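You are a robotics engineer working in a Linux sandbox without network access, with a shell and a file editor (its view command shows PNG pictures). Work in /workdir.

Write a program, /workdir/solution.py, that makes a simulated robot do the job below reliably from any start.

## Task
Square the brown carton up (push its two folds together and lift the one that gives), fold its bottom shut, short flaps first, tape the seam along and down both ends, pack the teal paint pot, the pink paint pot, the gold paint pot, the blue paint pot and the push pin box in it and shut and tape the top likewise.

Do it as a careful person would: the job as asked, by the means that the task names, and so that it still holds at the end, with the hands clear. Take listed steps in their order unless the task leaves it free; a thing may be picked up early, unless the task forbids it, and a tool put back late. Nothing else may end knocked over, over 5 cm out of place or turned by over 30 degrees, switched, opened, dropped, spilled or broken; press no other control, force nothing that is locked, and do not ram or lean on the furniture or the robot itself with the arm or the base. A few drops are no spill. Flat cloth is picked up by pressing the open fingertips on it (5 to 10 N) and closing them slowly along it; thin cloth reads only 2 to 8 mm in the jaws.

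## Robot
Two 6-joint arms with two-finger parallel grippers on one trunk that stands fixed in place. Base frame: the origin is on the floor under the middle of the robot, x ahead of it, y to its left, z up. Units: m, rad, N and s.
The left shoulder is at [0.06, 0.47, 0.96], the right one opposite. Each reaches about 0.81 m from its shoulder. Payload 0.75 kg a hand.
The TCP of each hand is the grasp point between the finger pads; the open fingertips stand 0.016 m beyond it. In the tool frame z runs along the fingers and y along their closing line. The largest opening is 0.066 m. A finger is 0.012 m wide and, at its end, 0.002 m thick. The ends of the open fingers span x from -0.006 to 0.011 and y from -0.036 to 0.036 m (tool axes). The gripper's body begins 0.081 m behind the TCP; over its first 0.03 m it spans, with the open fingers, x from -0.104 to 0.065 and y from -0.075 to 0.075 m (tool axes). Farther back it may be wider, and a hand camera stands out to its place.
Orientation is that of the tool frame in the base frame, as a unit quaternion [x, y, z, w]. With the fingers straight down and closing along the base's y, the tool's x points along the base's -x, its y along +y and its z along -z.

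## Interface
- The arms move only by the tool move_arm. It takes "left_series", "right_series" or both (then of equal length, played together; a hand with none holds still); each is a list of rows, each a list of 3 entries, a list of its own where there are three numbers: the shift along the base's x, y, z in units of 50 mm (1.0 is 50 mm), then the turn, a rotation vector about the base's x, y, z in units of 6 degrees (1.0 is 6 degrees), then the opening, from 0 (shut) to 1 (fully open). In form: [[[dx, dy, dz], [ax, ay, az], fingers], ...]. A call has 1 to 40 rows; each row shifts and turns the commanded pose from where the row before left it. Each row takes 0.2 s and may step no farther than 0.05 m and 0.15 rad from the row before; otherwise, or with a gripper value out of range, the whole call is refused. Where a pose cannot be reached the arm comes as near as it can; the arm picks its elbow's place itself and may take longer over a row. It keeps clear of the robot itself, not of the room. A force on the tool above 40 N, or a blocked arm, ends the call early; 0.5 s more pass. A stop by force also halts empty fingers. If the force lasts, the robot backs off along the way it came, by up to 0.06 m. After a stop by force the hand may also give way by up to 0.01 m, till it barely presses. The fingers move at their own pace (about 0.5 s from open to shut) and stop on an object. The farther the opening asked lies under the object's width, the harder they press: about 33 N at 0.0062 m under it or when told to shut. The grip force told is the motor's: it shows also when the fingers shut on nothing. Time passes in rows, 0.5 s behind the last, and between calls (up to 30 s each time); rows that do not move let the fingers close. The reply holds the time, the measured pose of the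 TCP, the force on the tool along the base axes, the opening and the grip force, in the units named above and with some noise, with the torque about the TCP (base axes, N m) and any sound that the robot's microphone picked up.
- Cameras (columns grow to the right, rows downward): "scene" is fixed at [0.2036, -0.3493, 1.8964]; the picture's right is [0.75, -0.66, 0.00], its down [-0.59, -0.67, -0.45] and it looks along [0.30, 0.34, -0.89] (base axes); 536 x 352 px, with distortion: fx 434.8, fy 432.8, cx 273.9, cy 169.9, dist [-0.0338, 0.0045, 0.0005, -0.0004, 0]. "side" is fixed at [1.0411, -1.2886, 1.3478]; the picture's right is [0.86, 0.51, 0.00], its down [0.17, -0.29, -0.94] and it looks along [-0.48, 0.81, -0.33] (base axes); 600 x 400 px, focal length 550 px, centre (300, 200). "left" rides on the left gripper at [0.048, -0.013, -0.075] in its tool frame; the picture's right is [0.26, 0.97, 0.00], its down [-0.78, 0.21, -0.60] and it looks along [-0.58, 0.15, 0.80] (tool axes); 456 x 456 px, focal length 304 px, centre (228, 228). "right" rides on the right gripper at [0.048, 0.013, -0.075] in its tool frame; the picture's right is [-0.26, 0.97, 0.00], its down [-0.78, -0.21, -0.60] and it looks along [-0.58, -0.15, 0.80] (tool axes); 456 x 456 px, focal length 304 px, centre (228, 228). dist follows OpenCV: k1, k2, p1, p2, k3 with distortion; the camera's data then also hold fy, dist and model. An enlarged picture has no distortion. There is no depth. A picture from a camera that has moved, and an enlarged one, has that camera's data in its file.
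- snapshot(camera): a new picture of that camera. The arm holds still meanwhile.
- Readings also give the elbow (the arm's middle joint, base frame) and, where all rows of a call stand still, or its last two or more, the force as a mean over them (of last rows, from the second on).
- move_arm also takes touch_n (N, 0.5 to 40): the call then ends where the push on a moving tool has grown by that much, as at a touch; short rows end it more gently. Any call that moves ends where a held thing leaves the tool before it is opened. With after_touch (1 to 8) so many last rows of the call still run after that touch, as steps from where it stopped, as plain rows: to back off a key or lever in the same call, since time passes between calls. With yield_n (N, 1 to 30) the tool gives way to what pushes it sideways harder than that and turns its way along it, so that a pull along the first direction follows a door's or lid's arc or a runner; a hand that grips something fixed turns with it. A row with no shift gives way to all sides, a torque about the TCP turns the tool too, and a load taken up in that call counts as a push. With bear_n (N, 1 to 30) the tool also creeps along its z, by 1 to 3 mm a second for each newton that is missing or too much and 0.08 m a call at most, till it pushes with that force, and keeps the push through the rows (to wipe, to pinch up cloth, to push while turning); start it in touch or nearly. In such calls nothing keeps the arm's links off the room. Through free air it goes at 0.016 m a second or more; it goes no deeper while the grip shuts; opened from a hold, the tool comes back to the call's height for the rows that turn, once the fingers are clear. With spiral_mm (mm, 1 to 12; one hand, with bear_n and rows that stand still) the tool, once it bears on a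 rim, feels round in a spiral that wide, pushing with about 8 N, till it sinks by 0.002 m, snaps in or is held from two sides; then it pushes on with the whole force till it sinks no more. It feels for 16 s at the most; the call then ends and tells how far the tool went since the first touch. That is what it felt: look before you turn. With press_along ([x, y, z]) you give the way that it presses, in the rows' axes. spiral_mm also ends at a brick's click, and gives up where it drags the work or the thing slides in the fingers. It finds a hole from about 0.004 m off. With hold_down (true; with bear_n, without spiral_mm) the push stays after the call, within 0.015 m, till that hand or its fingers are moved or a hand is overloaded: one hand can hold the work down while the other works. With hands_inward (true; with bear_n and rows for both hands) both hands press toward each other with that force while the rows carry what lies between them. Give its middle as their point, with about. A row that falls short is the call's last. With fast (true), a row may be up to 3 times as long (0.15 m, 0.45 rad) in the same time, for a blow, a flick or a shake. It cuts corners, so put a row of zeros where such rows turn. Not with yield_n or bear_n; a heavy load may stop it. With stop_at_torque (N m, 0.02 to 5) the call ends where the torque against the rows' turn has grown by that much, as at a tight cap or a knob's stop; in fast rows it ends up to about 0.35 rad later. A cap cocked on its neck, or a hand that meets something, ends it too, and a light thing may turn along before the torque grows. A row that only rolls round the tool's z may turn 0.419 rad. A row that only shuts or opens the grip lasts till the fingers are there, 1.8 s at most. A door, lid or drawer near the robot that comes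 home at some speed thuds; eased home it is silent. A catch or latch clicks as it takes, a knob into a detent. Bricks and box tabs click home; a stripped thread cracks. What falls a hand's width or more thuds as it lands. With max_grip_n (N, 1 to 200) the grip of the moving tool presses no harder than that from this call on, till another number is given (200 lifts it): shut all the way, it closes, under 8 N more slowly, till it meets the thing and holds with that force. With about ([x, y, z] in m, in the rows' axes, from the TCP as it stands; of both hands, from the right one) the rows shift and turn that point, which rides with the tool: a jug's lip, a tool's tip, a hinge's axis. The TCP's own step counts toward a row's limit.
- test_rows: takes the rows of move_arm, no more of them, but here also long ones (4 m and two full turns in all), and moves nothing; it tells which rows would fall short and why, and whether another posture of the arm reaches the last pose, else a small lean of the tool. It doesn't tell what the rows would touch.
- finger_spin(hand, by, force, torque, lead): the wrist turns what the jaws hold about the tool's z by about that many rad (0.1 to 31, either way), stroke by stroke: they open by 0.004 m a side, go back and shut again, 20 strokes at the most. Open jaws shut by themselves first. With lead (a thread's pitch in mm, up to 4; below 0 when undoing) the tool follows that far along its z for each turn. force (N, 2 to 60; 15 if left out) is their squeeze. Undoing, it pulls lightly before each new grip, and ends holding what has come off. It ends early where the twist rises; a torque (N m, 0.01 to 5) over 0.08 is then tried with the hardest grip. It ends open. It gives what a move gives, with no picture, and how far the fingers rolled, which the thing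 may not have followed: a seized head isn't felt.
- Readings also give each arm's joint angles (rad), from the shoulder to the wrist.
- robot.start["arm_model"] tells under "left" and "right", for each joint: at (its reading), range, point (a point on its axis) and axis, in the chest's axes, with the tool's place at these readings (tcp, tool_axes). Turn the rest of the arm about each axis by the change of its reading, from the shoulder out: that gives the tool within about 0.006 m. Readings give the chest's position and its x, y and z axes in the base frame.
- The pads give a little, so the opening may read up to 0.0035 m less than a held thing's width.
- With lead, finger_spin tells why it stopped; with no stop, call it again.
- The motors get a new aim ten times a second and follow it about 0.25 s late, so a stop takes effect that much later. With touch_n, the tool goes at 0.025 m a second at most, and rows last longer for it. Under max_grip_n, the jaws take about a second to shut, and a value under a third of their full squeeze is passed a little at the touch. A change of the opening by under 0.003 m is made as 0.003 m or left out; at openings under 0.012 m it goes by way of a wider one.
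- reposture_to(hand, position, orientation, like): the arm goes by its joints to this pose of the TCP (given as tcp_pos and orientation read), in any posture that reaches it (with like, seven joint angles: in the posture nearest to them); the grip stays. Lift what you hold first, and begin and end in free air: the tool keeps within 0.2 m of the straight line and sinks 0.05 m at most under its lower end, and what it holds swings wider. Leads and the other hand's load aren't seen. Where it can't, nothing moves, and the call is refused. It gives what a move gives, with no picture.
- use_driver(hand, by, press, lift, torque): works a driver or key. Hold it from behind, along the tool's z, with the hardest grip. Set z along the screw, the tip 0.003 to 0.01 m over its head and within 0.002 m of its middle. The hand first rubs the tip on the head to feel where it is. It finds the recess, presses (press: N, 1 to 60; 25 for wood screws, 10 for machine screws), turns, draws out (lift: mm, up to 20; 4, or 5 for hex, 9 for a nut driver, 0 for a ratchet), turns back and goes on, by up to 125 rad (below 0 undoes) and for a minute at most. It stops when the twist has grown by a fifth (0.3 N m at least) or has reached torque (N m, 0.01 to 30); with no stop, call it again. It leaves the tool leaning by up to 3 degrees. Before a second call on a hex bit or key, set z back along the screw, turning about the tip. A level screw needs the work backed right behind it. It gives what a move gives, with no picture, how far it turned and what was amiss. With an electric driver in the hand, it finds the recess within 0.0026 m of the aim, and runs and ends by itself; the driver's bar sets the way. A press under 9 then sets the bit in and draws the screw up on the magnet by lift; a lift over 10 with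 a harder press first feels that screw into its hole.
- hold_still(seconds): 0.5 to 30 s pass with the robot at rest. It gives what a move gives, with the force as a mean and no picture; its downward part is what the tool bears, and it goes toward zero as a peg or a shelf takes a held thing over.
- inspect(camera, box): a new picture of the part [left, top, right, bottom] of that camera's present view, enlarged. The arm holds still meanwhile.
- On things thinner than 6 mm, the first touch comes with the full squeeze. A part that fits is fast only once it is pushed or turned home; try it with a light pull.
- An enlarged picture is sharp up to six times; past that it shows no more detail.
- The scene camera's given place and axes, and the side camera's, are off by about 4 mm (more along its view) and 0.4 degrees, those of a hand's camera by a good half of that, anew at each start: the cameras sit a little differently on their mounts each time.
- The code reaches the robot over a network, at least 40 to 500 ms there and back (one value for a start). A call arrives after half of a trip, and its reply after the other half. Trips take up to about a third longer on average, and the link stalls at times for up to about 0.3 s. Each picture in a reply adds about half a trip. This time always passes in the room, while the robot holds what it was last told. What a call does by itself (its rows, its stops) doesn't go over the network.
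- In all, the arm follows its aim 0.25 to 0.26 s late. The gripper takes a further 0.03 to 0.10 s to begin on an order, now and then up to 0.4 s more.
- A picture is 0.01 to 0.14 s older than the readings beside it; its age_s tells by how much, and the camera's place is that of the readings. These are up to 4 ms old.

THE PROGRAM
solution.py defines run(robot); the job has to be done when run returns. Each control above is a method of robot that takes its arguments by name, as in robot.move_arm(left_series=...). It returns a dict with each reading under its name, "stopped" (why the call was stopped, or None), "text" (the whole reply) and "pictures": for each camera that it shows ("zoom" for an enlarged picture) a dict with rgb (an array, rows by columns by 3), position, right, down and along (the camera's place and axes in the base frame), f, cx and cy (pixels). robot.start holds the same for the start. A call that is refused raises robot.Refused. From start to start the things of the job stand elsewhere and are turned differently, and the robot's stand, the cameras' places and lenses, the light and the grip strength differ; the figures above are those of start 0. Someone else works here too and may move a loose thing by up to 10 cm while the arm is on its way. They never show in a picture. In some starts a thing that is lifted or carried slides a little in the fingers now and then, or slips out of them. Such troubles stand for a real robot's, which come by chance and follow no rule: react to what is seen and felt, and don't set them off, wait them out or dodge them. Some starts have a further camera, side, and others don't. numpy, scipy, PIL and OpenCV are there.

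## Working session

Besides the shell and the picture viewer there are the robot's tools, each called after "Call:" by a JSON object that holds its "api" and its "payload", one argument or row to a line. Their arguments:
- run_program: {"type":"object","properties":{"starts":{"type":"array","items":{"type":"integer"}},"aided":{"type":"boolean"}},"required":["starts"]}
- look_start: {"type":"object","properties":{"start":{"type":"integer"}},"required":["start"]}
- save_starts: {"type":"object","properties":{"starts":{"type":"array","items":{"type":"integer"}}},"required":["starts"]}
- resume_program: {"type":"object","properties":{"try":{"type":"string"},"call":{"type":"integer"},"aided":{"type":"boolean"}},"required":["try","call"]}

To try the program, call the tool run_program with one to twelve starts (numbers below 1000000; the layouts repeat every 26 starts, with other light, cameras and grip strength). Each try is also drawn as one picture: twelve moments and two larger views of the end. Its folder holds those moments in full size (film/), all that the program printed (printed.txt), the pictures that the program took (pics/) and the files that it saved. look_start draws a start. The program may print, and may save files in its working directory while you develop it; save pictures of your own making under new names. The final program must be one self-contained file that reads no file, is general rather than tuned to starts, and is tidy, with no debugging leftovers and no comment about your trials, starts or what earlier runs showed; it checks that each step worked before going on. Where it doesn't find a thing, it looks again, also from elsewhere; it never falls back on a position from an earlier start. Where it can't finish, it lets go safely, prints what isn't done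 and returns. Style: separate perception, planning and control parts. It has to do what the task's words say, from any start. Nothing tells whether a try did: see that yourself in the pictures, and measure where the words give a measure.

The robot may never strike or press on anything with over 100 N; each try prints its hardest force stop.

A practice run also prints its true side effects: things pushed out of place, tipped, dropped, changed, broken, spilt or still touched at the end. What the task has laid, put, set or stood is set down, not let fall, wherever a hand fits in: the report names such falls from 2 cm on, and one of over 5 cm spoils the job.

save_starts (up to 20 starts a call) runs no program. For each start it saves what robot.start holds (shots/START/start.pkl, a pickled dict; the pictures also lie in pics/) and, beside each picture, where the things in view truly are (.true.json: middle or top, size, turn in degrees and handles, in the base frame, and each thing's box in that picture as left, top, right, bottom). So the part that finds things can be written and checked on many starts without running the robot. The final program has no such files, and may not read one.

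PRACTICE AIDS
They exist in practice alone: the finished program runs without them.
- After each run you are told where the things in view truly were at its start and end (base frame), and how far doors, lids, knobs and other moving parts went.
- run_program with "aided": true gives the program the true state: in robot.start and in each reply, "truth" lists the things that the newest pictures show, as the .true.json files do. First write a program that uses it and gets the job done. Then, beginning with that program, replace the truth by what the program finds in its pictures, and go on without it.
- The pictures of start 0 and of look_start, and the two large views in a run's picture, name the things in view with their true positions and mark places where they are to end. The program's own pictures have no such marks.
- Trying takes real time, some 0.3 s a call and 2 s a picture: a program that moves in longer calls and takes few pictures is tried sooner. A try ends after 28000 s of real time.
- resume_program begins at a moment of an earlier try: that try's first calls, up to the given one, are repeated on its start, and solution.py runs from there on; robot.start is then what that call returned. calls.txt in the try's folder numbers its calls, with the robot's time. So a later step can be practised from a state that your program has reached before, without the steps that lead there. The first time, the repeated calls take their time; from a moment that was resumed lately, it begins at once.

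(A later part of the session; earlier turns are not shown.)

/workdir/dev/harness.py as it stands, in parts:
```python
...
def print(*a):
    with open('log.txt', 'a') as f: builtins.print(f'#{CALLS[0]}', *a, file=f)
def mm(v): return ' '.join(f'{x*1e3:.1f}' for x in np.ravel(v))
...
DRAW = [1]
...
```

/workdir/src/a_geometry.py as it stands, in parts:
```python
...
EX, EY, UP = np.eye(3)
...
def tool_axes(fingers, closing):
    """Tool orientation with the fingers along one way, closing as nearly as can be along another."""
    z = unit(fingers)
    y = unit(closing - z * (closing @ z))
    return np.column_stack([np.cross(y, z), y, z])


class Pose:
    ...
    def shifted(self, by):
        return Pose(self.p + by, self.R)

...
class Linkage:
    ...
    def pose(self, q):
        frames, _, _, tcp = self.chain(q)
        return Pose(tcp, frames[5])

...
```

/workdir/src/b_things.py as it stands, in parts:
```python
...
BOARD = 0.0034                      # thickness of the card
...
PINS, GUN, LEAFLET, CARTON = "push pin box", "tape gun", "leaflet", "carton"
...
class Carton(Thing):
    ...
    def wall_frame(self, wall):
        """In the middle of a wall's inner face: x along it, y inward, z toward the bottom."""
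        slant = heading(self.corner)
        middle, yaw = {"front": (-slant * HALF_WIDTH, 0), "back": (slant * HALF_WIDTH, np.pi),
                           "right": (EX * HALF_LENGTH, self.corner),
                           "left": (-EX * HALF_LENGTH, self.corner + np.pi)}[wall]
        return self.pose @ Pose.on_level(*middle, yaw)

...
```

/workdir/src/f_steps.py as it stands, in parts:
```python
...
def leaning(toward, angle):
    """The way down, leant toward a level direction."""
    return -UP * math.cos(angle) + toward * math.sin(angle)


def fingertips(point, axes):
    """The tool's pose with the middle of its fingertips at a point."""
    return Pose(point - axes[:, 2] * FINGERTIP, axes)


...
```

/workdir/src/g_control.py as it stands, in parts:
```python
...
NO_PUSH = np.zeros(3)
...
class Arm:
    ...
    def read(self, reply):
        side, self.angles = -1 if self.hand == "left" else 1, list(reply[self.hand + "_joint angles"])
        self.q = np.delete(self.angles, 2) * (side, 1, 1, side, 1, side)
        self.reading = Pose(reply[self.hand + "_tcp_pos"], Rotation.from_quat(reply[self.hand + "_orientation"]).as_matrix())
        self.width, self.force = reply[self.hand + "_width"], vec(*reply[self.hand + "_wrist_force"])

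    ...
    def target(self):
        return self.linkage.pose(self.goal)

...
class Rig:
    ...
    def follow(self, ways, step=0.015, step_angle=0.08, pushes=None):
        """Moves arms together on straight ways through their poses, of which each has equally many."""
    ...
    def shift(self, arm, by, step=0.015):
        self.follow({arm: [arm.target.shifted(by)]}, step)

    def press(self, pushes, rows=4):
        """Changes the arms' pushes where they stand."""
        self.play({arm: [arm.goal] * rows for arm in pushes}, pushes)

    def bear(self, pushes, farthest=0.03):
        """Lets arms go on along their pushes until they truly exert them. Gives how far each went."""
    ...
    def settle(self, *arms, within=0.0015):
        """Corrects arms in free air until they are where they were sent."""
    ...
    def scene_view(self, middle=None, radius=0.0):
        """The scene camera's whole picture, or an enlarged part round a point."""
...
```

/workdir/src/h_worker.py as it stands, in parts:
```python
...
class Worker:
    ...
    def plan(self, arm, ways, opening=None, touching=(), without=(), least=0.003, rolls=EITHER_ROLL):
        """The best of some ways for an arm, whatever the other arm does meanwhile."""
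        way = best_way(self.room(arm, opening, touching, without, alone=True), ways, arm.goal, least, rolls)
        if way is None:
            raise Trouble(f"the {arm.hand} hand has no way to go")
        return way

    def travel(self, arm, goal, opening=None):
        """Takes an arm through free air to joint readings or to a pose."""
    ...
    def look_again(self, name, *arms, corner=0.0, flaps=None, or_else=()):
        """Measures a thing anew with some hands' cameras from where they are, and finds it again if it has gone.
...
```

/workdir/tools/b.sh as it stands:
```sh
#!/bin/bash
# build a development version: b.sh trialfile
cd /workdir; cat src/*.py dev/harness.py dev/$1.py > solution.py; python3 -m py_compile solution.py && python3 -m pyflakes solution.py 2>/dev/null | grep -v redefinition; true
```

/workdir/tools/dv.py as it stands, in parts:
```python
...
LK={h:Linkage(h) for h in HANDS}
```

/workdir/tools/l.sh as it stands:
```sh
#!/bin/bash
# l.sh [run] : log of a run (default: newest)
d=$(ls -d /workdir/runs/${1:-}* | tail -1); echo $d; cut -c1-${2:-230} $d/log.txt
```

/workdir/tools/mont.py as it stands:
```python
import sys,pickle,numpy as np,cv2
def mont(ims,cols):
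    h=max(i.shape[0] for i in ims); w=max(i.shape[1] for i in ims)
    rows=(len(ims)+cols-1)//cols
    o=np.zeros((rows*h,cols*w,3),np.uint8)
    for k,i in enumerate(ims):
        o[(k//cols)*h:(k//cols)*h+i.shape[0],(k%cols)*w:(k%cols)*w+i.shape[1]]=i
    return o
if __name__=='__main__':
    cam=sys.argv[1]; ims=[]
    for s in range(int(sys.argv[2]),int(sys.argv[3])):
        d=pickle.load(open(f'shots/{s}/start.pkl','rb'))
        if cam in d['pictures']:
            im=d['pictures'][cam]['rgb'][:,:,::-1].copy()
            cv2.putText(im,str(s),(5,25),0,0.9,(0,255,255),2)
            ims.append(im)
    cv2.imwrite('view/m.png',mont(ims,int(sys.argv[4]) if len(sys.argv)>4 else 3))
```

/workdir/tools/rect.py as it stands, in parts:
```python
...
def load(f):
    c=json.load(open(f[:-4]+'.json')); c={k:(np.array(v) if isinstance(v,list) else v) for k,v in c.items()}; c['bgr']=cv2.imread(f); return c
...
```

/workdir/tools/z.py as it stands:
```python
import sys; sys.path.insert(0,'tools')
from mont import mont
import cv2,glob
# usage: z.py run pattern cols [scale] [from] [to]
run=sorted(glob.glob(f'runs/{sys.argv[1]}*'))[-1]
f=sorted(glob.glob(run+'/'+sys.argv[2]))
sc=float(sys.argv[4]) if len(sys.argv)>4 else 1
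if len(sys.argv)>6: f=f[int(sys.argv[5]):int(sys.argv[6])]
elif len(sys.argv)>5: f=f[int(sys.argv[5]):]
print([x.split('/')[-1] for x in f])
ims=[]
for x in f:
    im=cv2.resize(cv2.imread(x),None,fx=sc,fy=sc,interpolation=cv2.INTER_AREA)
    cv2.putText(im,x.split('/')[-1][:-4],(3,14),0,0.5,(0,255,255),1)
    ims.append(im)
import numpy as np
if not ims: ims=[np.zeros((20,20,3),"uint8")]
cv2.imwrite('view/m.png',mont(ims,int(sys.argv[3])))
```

```bash
cd /workdir; tools/l.sh 073 150 | sed -n 8,80p | sed 's/TRUE.*lW=/lW=/' | cut -c1-130; python3 tools/z.py 073 'fit*' 3 0.8 3
```

```text
#79       l p 467 222 844 | off -1.5 -0.7 -1.7 | 0.1 0.2 -0.3 | push [0. 0. 0.] F [ 5. -3. -2.] w 45.6
#79       r p 418 -177 845 | off -1.3 -0.1 -1.6 | 0.0 0.3 0.1 | push [0. 0. 0.] F [-4. -2. -2.] w 45.6
#79       lW=2.0 rT=0.0 rW=2.0 [0.414, 0.102, 0.818] -97.0
#80       l p 468 222 844 | off -0.6 -0.1 -1.6 | 0.1 -0.2 0.1 | push [0. 0. 0.] F [ 8. -3. -3.] w 45.6
#80       r p 420 -177 846 | off 1.0 -0.1 -0.2 | -0.1 -0.2 -0.2 | push [0. 0. 0.] F [-0. -0. -4.] w 45.6
#80       lW=2.0 rT=0.0 rW=2.0 [0.414, 0.102, 0.818] -97.0
#81       l p 468 223 846 | off -0.3 0.9 0.3 | -0.1 0.1 0.3 | push [0. 0. 0.] F [ 0. -1. -3.] w 45.6
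#81       lW=2.0 rT=0.0 rW=2.0 [0.414, 0.102, 0.818] -97.0
#82       l p 468 214 758 | off 0.4 -0.5 1.9 | -0.2 0.1 0.4 | push [0. 0. 0.] F [-5.  3.  1.] w 45.6
#82       r p 421 -169 755 | off 1.6 -0.5 -0.9 | 0.1 -0.2 -0.2 | push [0. 0. 0.] F [-4. -2.  4.] w 45.6
#82       lW=2.0 rT=0.0 rW=2.0 [0.414, 0.103, 0.818] -97.0
#83       l p 469 212 759 | off 1.4 -2.5 2.9 | -0.4 -0.1 0.4 | push [ -1. -10.  -1.] F [-3. 12.  2.] w 45.6
#83       r p 422 -168 756 | off 1.7 0.8 -0.2 | 0.1 0.1 -0.3 | push [ 1. 10. -1.] F [ -2. -10.  -3.] w 45.6
#83       lW=2.0 rT=0.0 rW=2.0 [0.414, 0.104, 0.818] -97.0
#84       l p 470 212 759 | off 2.3 -0.4 3.0 | -0.3 -0.3 0.6 | push [ -1. -10.  -1.] F [-2. 12.  4.] w 45.6
#84       r p 422 -168 756 | off 1.7 -0.1 -0.0 | 0.1 -0.1 -0.1 | push [ 1. 10. -1.] F [ -3. -12.   1.] w 45.6
#84       lW=2.0 rT=0.0 rW=2.0 [0.415, 0.104, 0.818] -97.0
#85       l p 468 213 756 | off 1.0 -0.1 0.5 | -0.2 -0.1 0.7 | push [ -1. -10.  -6.] F [6. 7. 8.] w 45.6
#85       r p 424 -166 769 | off 3.4 0.9 0.1 | 0.1 -0.7 0.1 | push [ 1. 10. -0.] F [ 5. -7. -8.] w 45.8
#85       lW=2.0 rT=0.0 rW=2.0 [0.416, 0.106, 0.822] -97.0
#86       l p 468 213 756 | off 1.0 -0.5 0.5 | -0.2 -0.1 0.7 | push [ -1. -10.  -6.] F [3. 7. 8.] w 45.6
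#86       r p 425 -165 791 | off 4.4 -1.9 0.8 | 0.1 -0.7 -0.0 | push [ 1. 10. -0.] F [  2. -10.  -5.] w 45.8
#86       lW=2.0 rT=0.0 rW=2.0 [0.417, 0.111, 0.828] -96.0
#87       l p 469 213 756 | off 1.0 -1.0 0.5 | -0.4 -0.1 0.6 | push [-1. -7. -6.] F [2. 3. 8.] w 45.6
#87       r p 428 -161 818 | off 5.9 -8.8 -1.3 | -0.2 -0.2 -0.3 | push [ 1.  7. -0.] F [ -3. -14.  -3.] w 45.8
#87       lW=2.0 rT=0.0 rW=2.0 [0.418, 0.117, 0.835] -96.0
#88       l p 469 218 756 | off 1.2 3.3 0.1 | -0.0 0.0 0.5 | push [-0. -3. -6.] F [-0.  3. 10.] w 45.6
#88       r p 438 -152 847 | off 13.7 -20.1 -1.9 | -0.7 -0.5 -1.6 | push [ 0.  3. -0.] F [ -2. -15.   1.] w 45.8
#88       lW=2.1 rT=0.0 rW=2.1 [0.421, 0.128, 0.842] -95.0
#89       l p 473 226 756 | off 4.9 11.3 -0.2 | 0.2 0.0 1.2 | push [-0. -3. -6.] F [ 2.  6. 11.] w 45.4
#89       r p 454 -137 876 | off 26.6 -32.4 2.8 | -0.4 -1.1 -3.4 | push [ 0.  3. -0.] F [ -4. -23.   4.] w 45.6
#89       lW=2.2 rT=0.0 rW=2.2 [0.428, 0.142, 0.849] -92.0
#90       l p 477 238 756 | off 8.5 20.5 0.4 | 0.5 -0.3 2.1 | push [-0. -3. -6.] F [ 3. 10. 14.] w 45.6
#90       r p 433 -74 893 | off 0.9 -1.6 2.6 | -0.2 -0.7 0.4 | push [ 0.  3. -0.] F [-9. -6.  2.] w 45.6
#90       lW=55.4 rT=0.0 rW=55.4 [0.421, 0.129, 0.826] -98.0
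#91       l p 477 239 756 | off 8.5 18.9 1.3 | 0.3 -0.2 2.4 | push [-0. -3. -6.] F [-1. 10. 14.] w 45.6
#91       r p 438 -36 903 | off 2.0 0.9 4.8 | 0.5 -0.6 0.2 | push [ 0.  3. -0.] F [-6. -7.  2.] w 45.6
#91       lW=73.7 rT=0.0 rW=73.7 [0.421, 0.122, 0.822] -98.0
#93       l p 468 214 757 | off 0.5 0.3 1.0 | -0.1 -0.2 0.1 | push [0. 0. 0.] F [ 0.  0. -4.] w 45.6
#93       r p 423 -151 820 | off 0.8 1.0 0.8 | 0.2 -0.4 0.2 | push [0. 0. 0.] F [1. 1. 3.] w 45.6
#93       lW=25.0 rT=0.0 rW=25.0 [0.415, 0.103, 0.818] -96.0
#94       l p 471 244 785 | off -0.5 0.7 -0.9 | -0.0 0.1 0.2 | push [0. 0. 0.] F [ 7. -3. -4.] w 45.6
#94       r p 416 -202 827 | off 0.7 -0.7 -2.1 | 0.1 -0.1 0.1 | push [0. 0. 0.] F [ 5.  4. -5.] w 45.6
#94       lW=25.0 rT=0.0 rW=25.0 [0.415, 0.103, 0.818] -96.0
#97    measure share 0.90 of 242 doubt 0.6 0.4 3.3 2.5 EST corner 25.0 bT=0.0 bB=0.0 fT=0.0 fB=0.0 lT=0.0 lB=0.0 rT=0.0 rB=0.0 fro
        lW=25.0 rB=0.0 rT=0.0 rW=25.0 [0.415, 0.103, 0.818] -96.0 front ([0.456, 0.099, 0.742], -96.0, 0, Tr
#97    measure share 0.21 of 221 doubt 1.1 0.4 8.5 61.6 EST corner -0.3 bT=0.0 bB=0.0 fT=0.0 fB=0.0 lT=0.0 lB=0.0 rT=0.0 rB=0.0 fr
        lW=25.0 rB=0.0 rT=0.0 rW=25.0 [0.415, 0.103, 0.818] -96.0 front ([0.456, 0.099, 0.742], -96.0, 0, Tr
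#97 == checkpoint opened | lW=25.0 rB=0.0 rT=0.0 rW=25.0 [0.415, 0.103, 0.818] -96.0
#97 end, cpu 0.9 lW=25.0 rB=0.0 rT=0.0 rW=25.0 [0.415, 0.103, 0.818] -96.0
['fit_097_cart0.png', 'fit_097_cart1.png', 'fit_097_cart2.png']
```

```bash
cd /workdir; cat > dev/t5.py <<'E'
RESUME=('072_start4','straight')
def trial(job):
    rig=job.rig; L,R=job.arms
    for tl,tr,dz in ((20,40,-.002),(20,48,-.002),(20,40,.003),(12,40,.003),(20,40,.006),(20,30,.005),(20,40,0)):
        C=job.carton; front=C.wall_frame('front'); X,A,foot=front.R[:,0],front.R[:,2],front.p-UP*BOARD
        def way(hand,tilt,dz):
            inward=X if hand=='left' else -X; t=rad(tilt)
            fold=foot-X*.105 if hand=='left' else foot+X*.256
            p=fingertips(fold-inward*.006*math.cos(t)+UP*(.006*math.sin(t)+dz),tool_axes(leaning(inward,t),A))
            return [(0,[p.shifted(-inward*.008+UP*.04),p.shifted(-inward*.008),p])]
        try: W={L:job.plan(L,way('left',tl,0),.046,['table'],[CARTON]),R:job.plan(R,way('right',tr,dz),.046,['table'],[CARTON])}
        except Trouble as e: print(tl,tr,dz,e); continue
        for a in W: job.travel(a,W[a][0],.046)
        rig.follow({a:w[1:2] for a,w in W.items()},.012); rig.settle(R) if dz>0 else 0
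        rig.follow({a:w[2:] for a,w in W.items()},.012)
        rig.bear({L:X*7-UP*3,R:-X*7}); rig.press({L:X*7-UP*6})
        out=f'{tl} {tr} {dz} zL {mm(L.pose.p[2])} zR {mm(R.pose.p[2])} d {mm((R.pose.p-L.pose.p)@X)} :'
        rig.shift(R,UP*.014,.004)
        for F in (7,10,13,16,19):
            rig.press({L:X*F-UP*6,R:-X*F}); rig.scene_view(C.pose.p,.2) if 0 else 0
            th=TRUE['brown carton left wall']['now']; out+=f' {F}:{th}({TRUE["brown carton inside"]["top"][2]})'
            if th>3: break
        rig.press({L:X*5-UP*6,R:-X*5}); rig.shift(R,-UP*.014,.004); rig.press({L:NO_PUSH,R:NO_PUSH})
        rig.follow({a:[w[1],w[0]] for a,w in W.items()})
        print(out,'rest',TRUE['brown carton left wall']['now'])
        DRAW[0]=0; job.look_again(CARTON,L,R)
E
tools/b.sh t5
```

```text
(no output)
```

Call:
{"api": "resume_program", "payload": {
  "try": "072_start4",
  "call": 73,
  "aided": true
}}

```text
start 4: the program ran to its end; ended at 435 s after 134 calls; force stops 0; side effects: none; picture: runs/074_start4/film.png
truly, at the start (base frame, m): brown carton middle [0.463, 0.092, 0.742], turned -93.0 degrees; teal paint pot middle [0.59, 0.215, 0.76], turned -79.0 degrees; brown carton inside top [0.421, 0.095, 0.818], turned -93.0 degrees; pink paint pot middle [0.61, 0.322, 0.76], turned -102.0 degrees; gold paint pot middle [0.499, -0.312, 0.76], turned -84.0 degrees; blue paint pot middle [0.743, -0.344, 0.76], turned -105.0 degrees; push pin box middle [0.463, 0.29, 0.757], turned -90.0 degrees; brown carton left bottom flap middle [0.382, 0.127, 0.748], turned to 0.0 degrees (shut 90.0, open 0.0); brown carton back bottom flap middle [0.369, -0.053, 0.751], turned to 0.0 degrees (shut 90.0, open 0.0); brown carton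 front bottom flap middle [0.377, 0.097, 0.742], turned to 0.0 degrees (shut 90.0, open 0.0); brown carton left wall middle [0.464, 0.123, 0.748], turned to 2.0 degrees (shut 90.0, open 0.0); brown carton back wall middle [0.455, -0.057, 0.751], turned to 178.0 degrees (shut 90.0, open 0.0); brown carton left top flap middle [0.547, 0.118, 0.748], turned to 0.0 degrees (shut 90.0, open 0.0); brown carton front top flap middle [0.549, 0.088, 0.742], turned to 0.0 degrees (shut 90.0, open 0.0); brown carton back top flap middle [0.542, -0.062, 0.751], turned to 0.0 degrees (shut 90.0, open 0.0)
truly, at the end (base frame, m): brown carton middle [0.424, -0.06, 0.742], turned -93.0 degrees; teal paint pot middle [0.331, 0.354, 0.76], turned -79.0 degrees; brown carton inside top [0.382, -0.058, 0.818], turned -93.0 degrees; pink paint pot middle [0.61, 0.322, 0.76], turned -102.0 degrees; gold paint pot middle [0.5, -0.342, 0.76], turned -85.0 degrees; blue paint pot middle [0.743, -0.344, 0.76], turned -105.0 degrees; push pin box middle [0.454, 0.403, 0.757], turned -55.0 degrees; brown carton right wall middle [0.414, -0.24, 0.744], turned to 2.0 degrees (shut 90.0, open 0.0); brown carton left wall middle [0.425, -0.03, 0.748], turned to 2.0 degrees (shut 90.0, open 0.0); brown carton back wall middle [0.416, -0.21, 0.751], turned to 178.0 degrees (shut 90.0, open 0.0); brown carton right bottom flap middle [0.332, -0.236, 0.744], turned to 0.1 degrees (shut 90.0, open 0.0); brown carton left bottom flap middle [0.343, -0.026, 0.748], turned to 0.0 degrees (shut 90.0, open 0.0); brown carton right top flap middle [0.497, -0.245, 0.744], turned to 0.0 degrees (shut 90.0, open 0.0); brown carton left top flap middle [0.508, -0.035, 0.748], turned to 0.0 degrees (shut 90.0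, open 0.0); brown carton back bottom flap middle [0.33, -0.206, 0.751], turned to 0.0 degrees (shut 90.0, open 0.0); brown carton back top flap middle [0.502, -0.215, 0.751], turned to 0.0 degrees (shut 90.0, open 0.0)
truly, parts that move: brown carton left bottom flap turns from 90 (shut) to 0 (open) degrees: 0 at the start, 0 to 0 on the way, 0 at the end; brown carton back bottom flap turns from 90 (shut) to 0 (open) degrees: 0 at the start, 0 to 0 on the way, 0 at the end; brown carton front bottom flap turns from 90 (shut) to 0 (open) degrees: 0 at the start, 0 to 0.2 on the way, 0.1 at the end; brown carton left wall turns from 90 (shut) to 0 (open) degrees: 2 at the start, 2 to 8 on the way, 2 at the end; brown carton back wall turns from 90 (shut) to 0 (open) degrees: 178 at the start, 172 to 178 on the way, 178 at the end; brown carton left top flap turns from 90 (shut) to 0 (open) degrees: 0 at the start, 0 to 0 on the way, 0 at the end; brown carton front top flap turns from 90 (shut) to 0 (open) degrees: 0 at the start, 0 to 0.1 on the way, 0.1 at the end; brown carton back top flap turns from 90 (shut) to 0 (open) degrees: 0 at the start, 0 to 0 on the way, 0 at the end
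```

```bash
cd /workdir; tools/l.sh | grep -v "measure\|^  "
```

```text
/workdir/runs/074_start4
#88 20 40 -0.002 zL 756.4 zR 758.2 d 377.1 : 7:2.0(0.821) 10:4.9(0.819) rest 2.0
#108 20 48 -0.002 zL 756.6 zR 757.5 d 378.8 : 7:2.0(0.819) 10:2.0(0.819) 13:2.0(0.818) 16:2.0(0.818) 19:2.0(0.818) rest 2.0
#126 20 40 0.003 zL 755.5 zR 759.1 d 377.8 : 7:2.0(0.823) 10:2.9(0.822) 13:8.0(0.819) rest 2.0
#143 12 40 0.003 zL 755.8 zR 759.9 d 375.8 : 7:2.3(0.822) 10:5.8(0.819) rest 2.0
#163 20 40 0.006 zL 756.0 zR 763.7 d 375.6 : 7:2.0(0.818) 10:2.0(0.818) 13:2.0(0.819) 16:2.0(0.818) 19:2.0(0.818) rest 2.0
#186 20 30 0.005 zL 756.3 zR 763.0 d 374.9 : 7:2.0(0.818) 10:2.0(0.818) 13:2.0(0.819) 16:2.0(0.819) 19:2.0(0.82) rest 2.0
#204 20 40 0 zL 756.6 zR 758.2 d 376.9 : 7:2.0(0.822) 10:2.0(0.822) 13:6.3(0.819) rest 2.0
#207 end, cpu 5.3 TRUE bB=0.0 bT=0.0 bW=178.0 lB=0.0 lT=0.0 lW=2.0 rB=0.1 rT=0.0 rW=2.0 [0.382, -0.058, 0.818] -93.0
```

```bash
cd /workdir; cat > dev/t5.py <<'E'
RESUME=('072_start4','straight')
def trial(job):
    rig=job.rig; L,R=job.arms
    for tl,tr,dz in ((8,40,-.001),(8,40,.002),(8,40,.004),(-25,40,-.001),(-25,40,.002),(-25,40,.004),(8,20,.003),(8,20,.006),(-25,10,.003),(-25,0,.001),(-25,-8,0)):
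        C=job.carton; front=C.wall_frame('front'); X,A,foot=front.R[:,0],front.R[:,2],front.p-UP*BOARD
        def way(hand,tilt,dz):
            inward=X if hand=='left' else -X; t=rad(tilt)
            fold=foot-X*.105 if hand=='left' else foot+X*.256
            if hand=='left' and tilt<0: p=fingertips(fold-inward*.002,tool_axes(leaning(inward,-t),inward))
            else: p=fingertips(fold-inward*.003+UP*(.006*abs(math.sin(t))+dz),tool_axes(leaning(inward,t),A))
            return [(0,[p.shifted(-inward*.008+UP*.04),p.shifted(-inward*.008),p])]
        op={L:.046 if tl>0 else 0,R:.046}
        try: W={L:job.plan(L,way('left',tl,0),op[L],['table'],[CARTON]),R:job.plan(R,way('right',tr,dz),.046,['table'],[CARTON])}
        except Trouble as e: print(tl,tr,dz,e); continue
        for a in W: job.travel(a,W[a][0],op[a])
        rig.follow({a:w[1:2] for a,w in W.items()},.012)
        rig.follow({a:w[2:] for a,w in W.items()},.004); rig.press({L:-UP*7}); z0=R.pose.p[2]
        rig.bear({R:-X*4}); rig.press({L:X*7-UP*7,R:-X*7})
        out=f'{tl} {tr} {dz} zL {mm(L.pose.p[2])} zR {mm(R.target.p[2])} {mm(z0)} {mm(R.pose.p[2])} d {mm((R.pose.p-L.pose.p)@X)} :'
        rig.shift(R,UP*.014,.004)
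        for F in (7,9,11,13,16,19):
            rig.press({L:X*F-UP*7,R:-X*F})
            th=TRUE['brown carton left wall']['now']; out+=f' {F}:{th}({TRUE["brown carton inside"]["top"][2]})'
            if th>3: break
        rig.press({L:X*5-UP*6,R:-X*5}); rig.shift(R,-UP*.014,.004); rig.press({L:NO_PUSH,R:NO_PUSH})
        rig.follow({a:[w[1],w[0]] for a,w in W.items()})
        print(out,'rest',TRUE['brown carton left wall']['now'],TRUE["brown carton inside"]["top"])
        DRAW[0]=0; job.look_again(CARTON,L)
E
tools/b.sh t5
```

```text
(no output)
```

Call:
{"api": "resume_program", "payload": {
  "try": "072_start4",
  "call": 73,
  "aided": true
}}

```text
start 4: the program ran to its end; ended at 570 s after 208 calls; force stops 0; side effects: none; picture: runs/075_start4/film.png
truly, at the start (base frame, m): brown carton middle [0.463, 0.092, 0.742], turned -93.0 degrees; teal paint pot middle [0.59, 0.215, 0.76], turned -79.0 degrees; brown carton inside top [0.421, 0.095, 0.818], turned -93.0 degrees; pink paint pot middle [0.61, 0.322, 0.76], turned -102.0 degrees; gold paint pot middle [0.499, -0.312, 0.76], turned -84.0 degrees; blue paint pot middle [0.743, -0.344, 0.76], turned -105.0 degrees; push pin box middle [0.463, 0.29, 0.757], turned -90.0 degrees; brown carton left bottom flap middle [0.382, 0.127, 0.748], turned to 0.0 degrees (shut 90.0, open 0.0); brown carton back bottom flap middle [0.369, -0.053, 0.751], turned to 0.0 degrees (shut 90.0, open 0.0); brown carton front bottom flap middle [0.377, 0.097, 0.742], turned to 0.0 degrees (shut 90.0, open 0.0); brown carton left wall middle [0.464, 0.123, 0.748], turned to 2.0 degrees (shut 90.0, open 0.0); brown carton back wall middle [0.455, -0.057, 0.751], turned to 178.0 degrees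 (shut 90.0, open 0.0); brown carton left top flap middle [0.547, 0.118, 0.748], turned to 0.0 degrees (shut 90.0, open 0.0); brown carton front top flap middle [0.549, 0.088, 0.742], turned to 0.0 degrees (shut 90.0, open 0.0); brown carton back top flap middle [0.542, -0.062, 0.751], turned to 0.0 degrees (shut 90.0, open 0.0)
truly, at the end (base frame, m): brown carton middle [0.456, 0.093, 0.742], turned -98.0 degrees; teal paint pot middle [0.331, 0.354, 0.76], turned -79.0 degrees; brown carton inside top [0.415, 0.099, 0.818], turned -98.0 degrees; pink paint pot middle [0.61, 0.322, 0.76], turned -102.0 degrees; gold paint pot middle [0.499, -0.312, 0.76], turned -84.0 degrees; blue paint pot middle [0.743, -0.344, 0.76], turned -105.0 degrees; push pin box middle [0.454, 0.403, 0.757], turned -55.0 degrees; brown carton left wall middle [0.461, 0.123, 0.748], turned to 2.0 degrees (shut 90.0, open 0.0); brown carton right wall middle [0.432, -0.085, 0.744], turned to 2.0 degrees (shut 90.0, open 0.0); brown carton back wall middle [0.436, -0.055, 0.751], turned to 178.0 degrees (shut 90.0, open 0.0); brown carton left bottom flap middle [0.379, 0.134, 0.748], turned to 0.0 degrees (shut 90.0, open 0.0); brown carton left top flap middle [0.542, 0.112, 0.748], turned to 0.0 degrees (shut 90.0, open 0.0); brown carton right top flap middle [0.514, -0.096, 0.744], turned to 0.0 degrees (shut 90.0, open 0.0); brown carton right bottom flap middle [0.35, -0.074, 0.744], turned to 0.1 degrees (shut 90.0, open 0.0); brown carton back top flap middle [0.522, -0.067, 0.751], turned to 0.2 degrees (shut 90.0, open 0.0); brown carton back bottom flap middle [0.35, -0.044, 0.751], turned to 0.2 degrees (shut 90.0, open 0.0)
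truly, parts that move: brown carton left bottom flap turns from 90 (shut) to 0 (open) degrees: 0 at the start, 0 to 0 on the way, 0 at the end; brown carton back bottom flap turns from 90 (shut) to 0 (open) degrees: 0 at the start, 0 to 0.2 on the way, 0.2 at the end; brown carton front bottom flap turns from 90 (shut) to 0 (open) degrees: 0 at the start, 0 to 0.1 on the way, 0.1 at the end; brown carton left wall turns from 90 (shut) to 0 (open) degrees: 2 at the start, 2 to 6.9 on the way, 2 at the end; brown carton back wall turns from 90 (shut) to 0 (open) degrees: 178 at the start, 173.1 to 178 on the way, 178 at the end; brown carton left top flap turns from 90 (shut) to 0 (open) degrees: 0 at the start, 0 to 0 on the way, 0 at the end; brown carton front top flap turns from 90 (shut) to 0 (open) degrees: 0 at the start, 0 to 0.1 on the way, 0 at the end; brown carton back top flap turns from 90 (shut) to 0 (open) degrees: 0 at the start, 0 to 0.2 on the way, 0.2 at the end
```

```bash
cd /workdir; tools/l.sh | grep -v "measure\|^  "
```

```text
/workdir/runs/075_start4
#90 8 40 -0.001 zL 755.6 zR 754.1 758.1 758.2 d 375.1 : 7:2.0(0.821) 9:2.0(0.821) 11:4.1(0.82) rest 2.0 [0.413, 0.103, 0.818]
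#108 8 40 0.002 zL 755.6 zR 757.1 757.5 758.1 d 374.1 : 7:2.0(0.822) 9:2.0(0.822) 11:6.6(0.818) rest 2.0 [0.414, 0.102, 0.818]
#126 8 40 0.004 zL 755.6 zR 759.1 758.7 759.4 d 375.0 : 7:2.0(0.822) 9:2.0(0.822) 11:3.6(0.821) rest 2.0 [0.414, 0.102, 0.818]
#145 -25 40 -0.001 zL 752.7 zR 754.1 757.6 758.1 d 377.7 : 7:2.0(0.821) 9:2.0(0.821) 11:2.0(0.821) 13:6.1(0.819) rest 2.0 [0.414, 0.102, 0.818]
#163 -25 40 0.002 zL 752.7 zR 757.1 758.2 758.7 d 377.6 : 7:2.0(0.822) 9:2.0(0.822) 11:3.2(0.822) rest 2.0 [0.414, 0.101, 0.818]
#182 -25 40 0.004 zL 752.6 zR 759.1 758.1 758.6 d 377.4 : 7:2.0(0.823) 9:2.0(0.823) 11:2.1(0.823) 13:6.9(0.819) rest 2.0 [0.414, 0.102, 0.818]
#200 8 20 0.003 zL 754.7 zR 758.9 758.2 761.0 d 370.8 : 7:2.0(0.822) 9:2.0(0.822) 11:6.6(0.818) rest 2.0 [0.414, 0.102, 0.818]
#217 8 20 0.006 zL 755.2 zR 761.9 761.4 763.3 d 369.7 : 7:2.0(0.822) 9:3.2(0.821) rest 2.0 [0.414, 0.102, 0.818]
#238 -25 10 0.003 zL 752.8 zR 758.6 758.6 759.1 d 372.1 : 7:2.0(0.822) 9:2.0(0.822) 11:2.0(0.822) 13:2.0(0.823) 16:2.0(0.823) 19:2.0(0.823) rest 2.0 [0.413, 0.093, 0.818]
#259 -25 0 0.001 zL 753.2 zR 755.8 756.6 759.1 d 370.1 : 7:2.0(0.821) 9:2.0(0.821) 11:2.0(0.821) 13:2.0(0.822) 16:2.0(0.822) 19:2.0(0.822) rest 2.0 [0.414, 0.097, 0.818]
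#279 -25 -8 0 zL 753.4 zR 755.5 756.5 756.7 d 370.9 : 7:2.0(0.822) 9:2.0(0.822) 11:2.0(0.822) 13:2.0(0.822) 16:2.0(0.822) 19:2.0(0.822) rest 2.0 [0.415, 0.099, 0.818]
#281 end, cpu 2.6 TRUE bB=0.2 bT=0.2 bW=178.0 fB=0.1 fT=0.0 lB=0.0 lT=0.0 lW=2.0 [0.415, 0.099, 0.818] -98.0
```

```bash
cd /workdir; python3 - <<'E'
exec(open('tools/dv.py').read())
for run,calls in (('073',(82,84)),('074',(80,)),('075',(80,81,82,84))):
    R=pickle.load(open(glob.glob(f'runs/{run}*/rec.pkl')[0],'rb'))
    for r in R:
        if r[0] in calls:
            P=LK[r[1]].pose(r[3]); print(run,r[0],r[1],r[3],P.p,P.R[:,0])
E
```

```text
073 82 left [-0.428  0.688  1.641 -0.496  0.735  1.573] [0.471 0.212 0.76 ] [ 0.07   0.936 -0.346]
073 82 right [0.483 0.641 1.958 1.353 0.548 0.888] [ 0.412 -0.17   0.75 ] [0.014 0.79  0.613]
073 84 left [-0.431  0.688  1.637 -0.496  0.73   1.569] [0.473 0.21  0.761] [ 0.07   0.935 -0.347]
073 84 right [0.485 0.641 1.953 1.344 0.55  0.899] [ 0.413 -0.169  0.751] [0.013 0.79  0.613]
074 80 left [-0.431  0.693  1.637 -0.497  0.73   1.576] [0.472 0.211 0.758] [ 0.074  0.935 -0.346]
074 80 right [ 0.496  0.642  1.941  1.354  0.545 -2.232] [ 0.415 -0.163  0.753] [-0.017 -0.786 -0.619]
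075 80 right [ 0.49   0.637  1.955  1.354  0.55  -2.243] [ 0.412 -0.167  0.753] [-0.016 -0.787 -0.617]
075 81 right [ 0.49   0.639  1.953  1.363  0.55  -2.244] [ 0.413 -0.166  0.753] [-0.022 -0.784 -0.62 ]
075 82 left [-0.524  0.71   1.559 -0.178  0.792  1.25 ] [0.47  0.204 0.758] [ 0.084  0.985 -0.151]
075 82 right [ 0.49   0.639  1.951  1.358  0.55  -2.243] [ 0.413 -0.166  0.753] [-0.018 -0.785 -0.619]
075 84 left [-0.527  0.71   1.559 -0.178  0.792  1.246] [0.469 0.203 0.758] [ 0.083  0.985 -0.152]
075 84 right [ 0.496  0.607  1.96   1.297  0.553 -2.173] [ 0.409 -0.166  0.762] [-0.02  -0.792 -0.61 ]
```

```bash
cd /workdir; for r in 027 028 029 030 031; do echo "== $r"; grep -h ANG runs/${r}*/log.txt | sed 's/.*lW=/lW=/' | cut -c1-9 | tr '\n' ' '; echo; done; grep -h ANG runs/027*/log.txt | tail -3;  grep -h ANG runs/030*/log.txt | tail -2
```

```text
== 027
lW=49.3 r lW=50.0 r lW=49.0 r lW=47.2 r 
== 028
lW=29.2 r lW=2.0 rB lW=2.0 rB lW=20.8 r lW=2.0 rB lW=2.0 rB lW=19.4 r lW=2.0 rB lW=2.0 rB lW=19.2 r 
== 029
lW=46.6 r lW=46.9 r lW=106.6  lW=75.3 r lW=67.5 r lW=127.8  lW=82.8 r lW=81.9 r lW=135.0  lW=88.6 r lW=88.3 r 
== 030
lW=87.2 r lW=87.2 r lW=87.1 r lW=87.3 r lW=86.6 r lW=87.5 r lW=86.8 r lW=87.4 r lW=87.4 r lW=86.9 r lW=87.5 r 
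== 031
lW=86.7 r lW=87.0 r lW=87.5 r lW=88.1 r lW=88.9 r lW=89.5 r lW=89.5 r lW=88.0 r 
   ANG bB=-0.7 bT=0.0 bW=130.0 fB=0.3 lB=0.0 lT=-0.7 lW=50.0 rB=-0.0 rW=50.0 [0.437, -0.003, 0.931] -91.0
   ANG bB=6.8 bT=3.3 bW=131.0 fB=0.3 lB=0.0 lT=-0.7 lW=49.0 rB=-2.3 rW=49.0 [0.444, -0.006, 0.908] -92.0
   ANG bB=0.3 bT=1.3 bW=132.8 fB=0.3 lB=0.0 lT=-0.7 lW=47.2 rB=-1.2 rW=47.2 [0.428, -0.012, 0.906] -90.0
   ANG bB=-1.4 bW=93.1 fB=-2.2 lB=134.5 lT=-0.7 lW=86.9 rB=123.9 rT=-0.0 rW=86.9 [0.398, -0.008, 0.906] -89.0
   ANG bB=-1.4 bW=92.5 fB=-1.5 lB=72.1 lT=-0.7 lW=87.5 rB=67.1 rT=-0.0 rW=87.5 [0.397, -0.008, 0.906] -90.0
```

```bash
cd /workdir; ls; wc -l src/*.py dev/harness.py; cat tools/b.sh; cat tools/l.sh
```

```text
__pycache__
dev
old
pics
runs
shots
solution.py
src
start0
tools
view
  263 src/a_geometry.py
  124 src/b_things.py
  181 src/c_vision.py
  105 src/d_finding.py
  196 src/e_planning.py
  115 src/f_steps.py
  209 src/g_control.py
  155 src/h_worker.py
   86 src/i_items.py
   64 src/j_job.py
   83 dev/harness.py
 1581 total
#!/bin/bash
# build a development version: b.sh trialfile
cd /workdir; cat src/*.py dev/harness.py dev/$1.py > solution.py; python3 -m py_compile solution.py && python3 -m pyflakes solution.py 2>/dev/null | grep -v redefinition; true
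#!/bin/bash
# l.sh [run] : log of a run (default: newest)
d=$(ls -d /workdir/runs/${1:-}* | tail -1); echo $d; cut -c1-${2:-230} $d/log.txt
```

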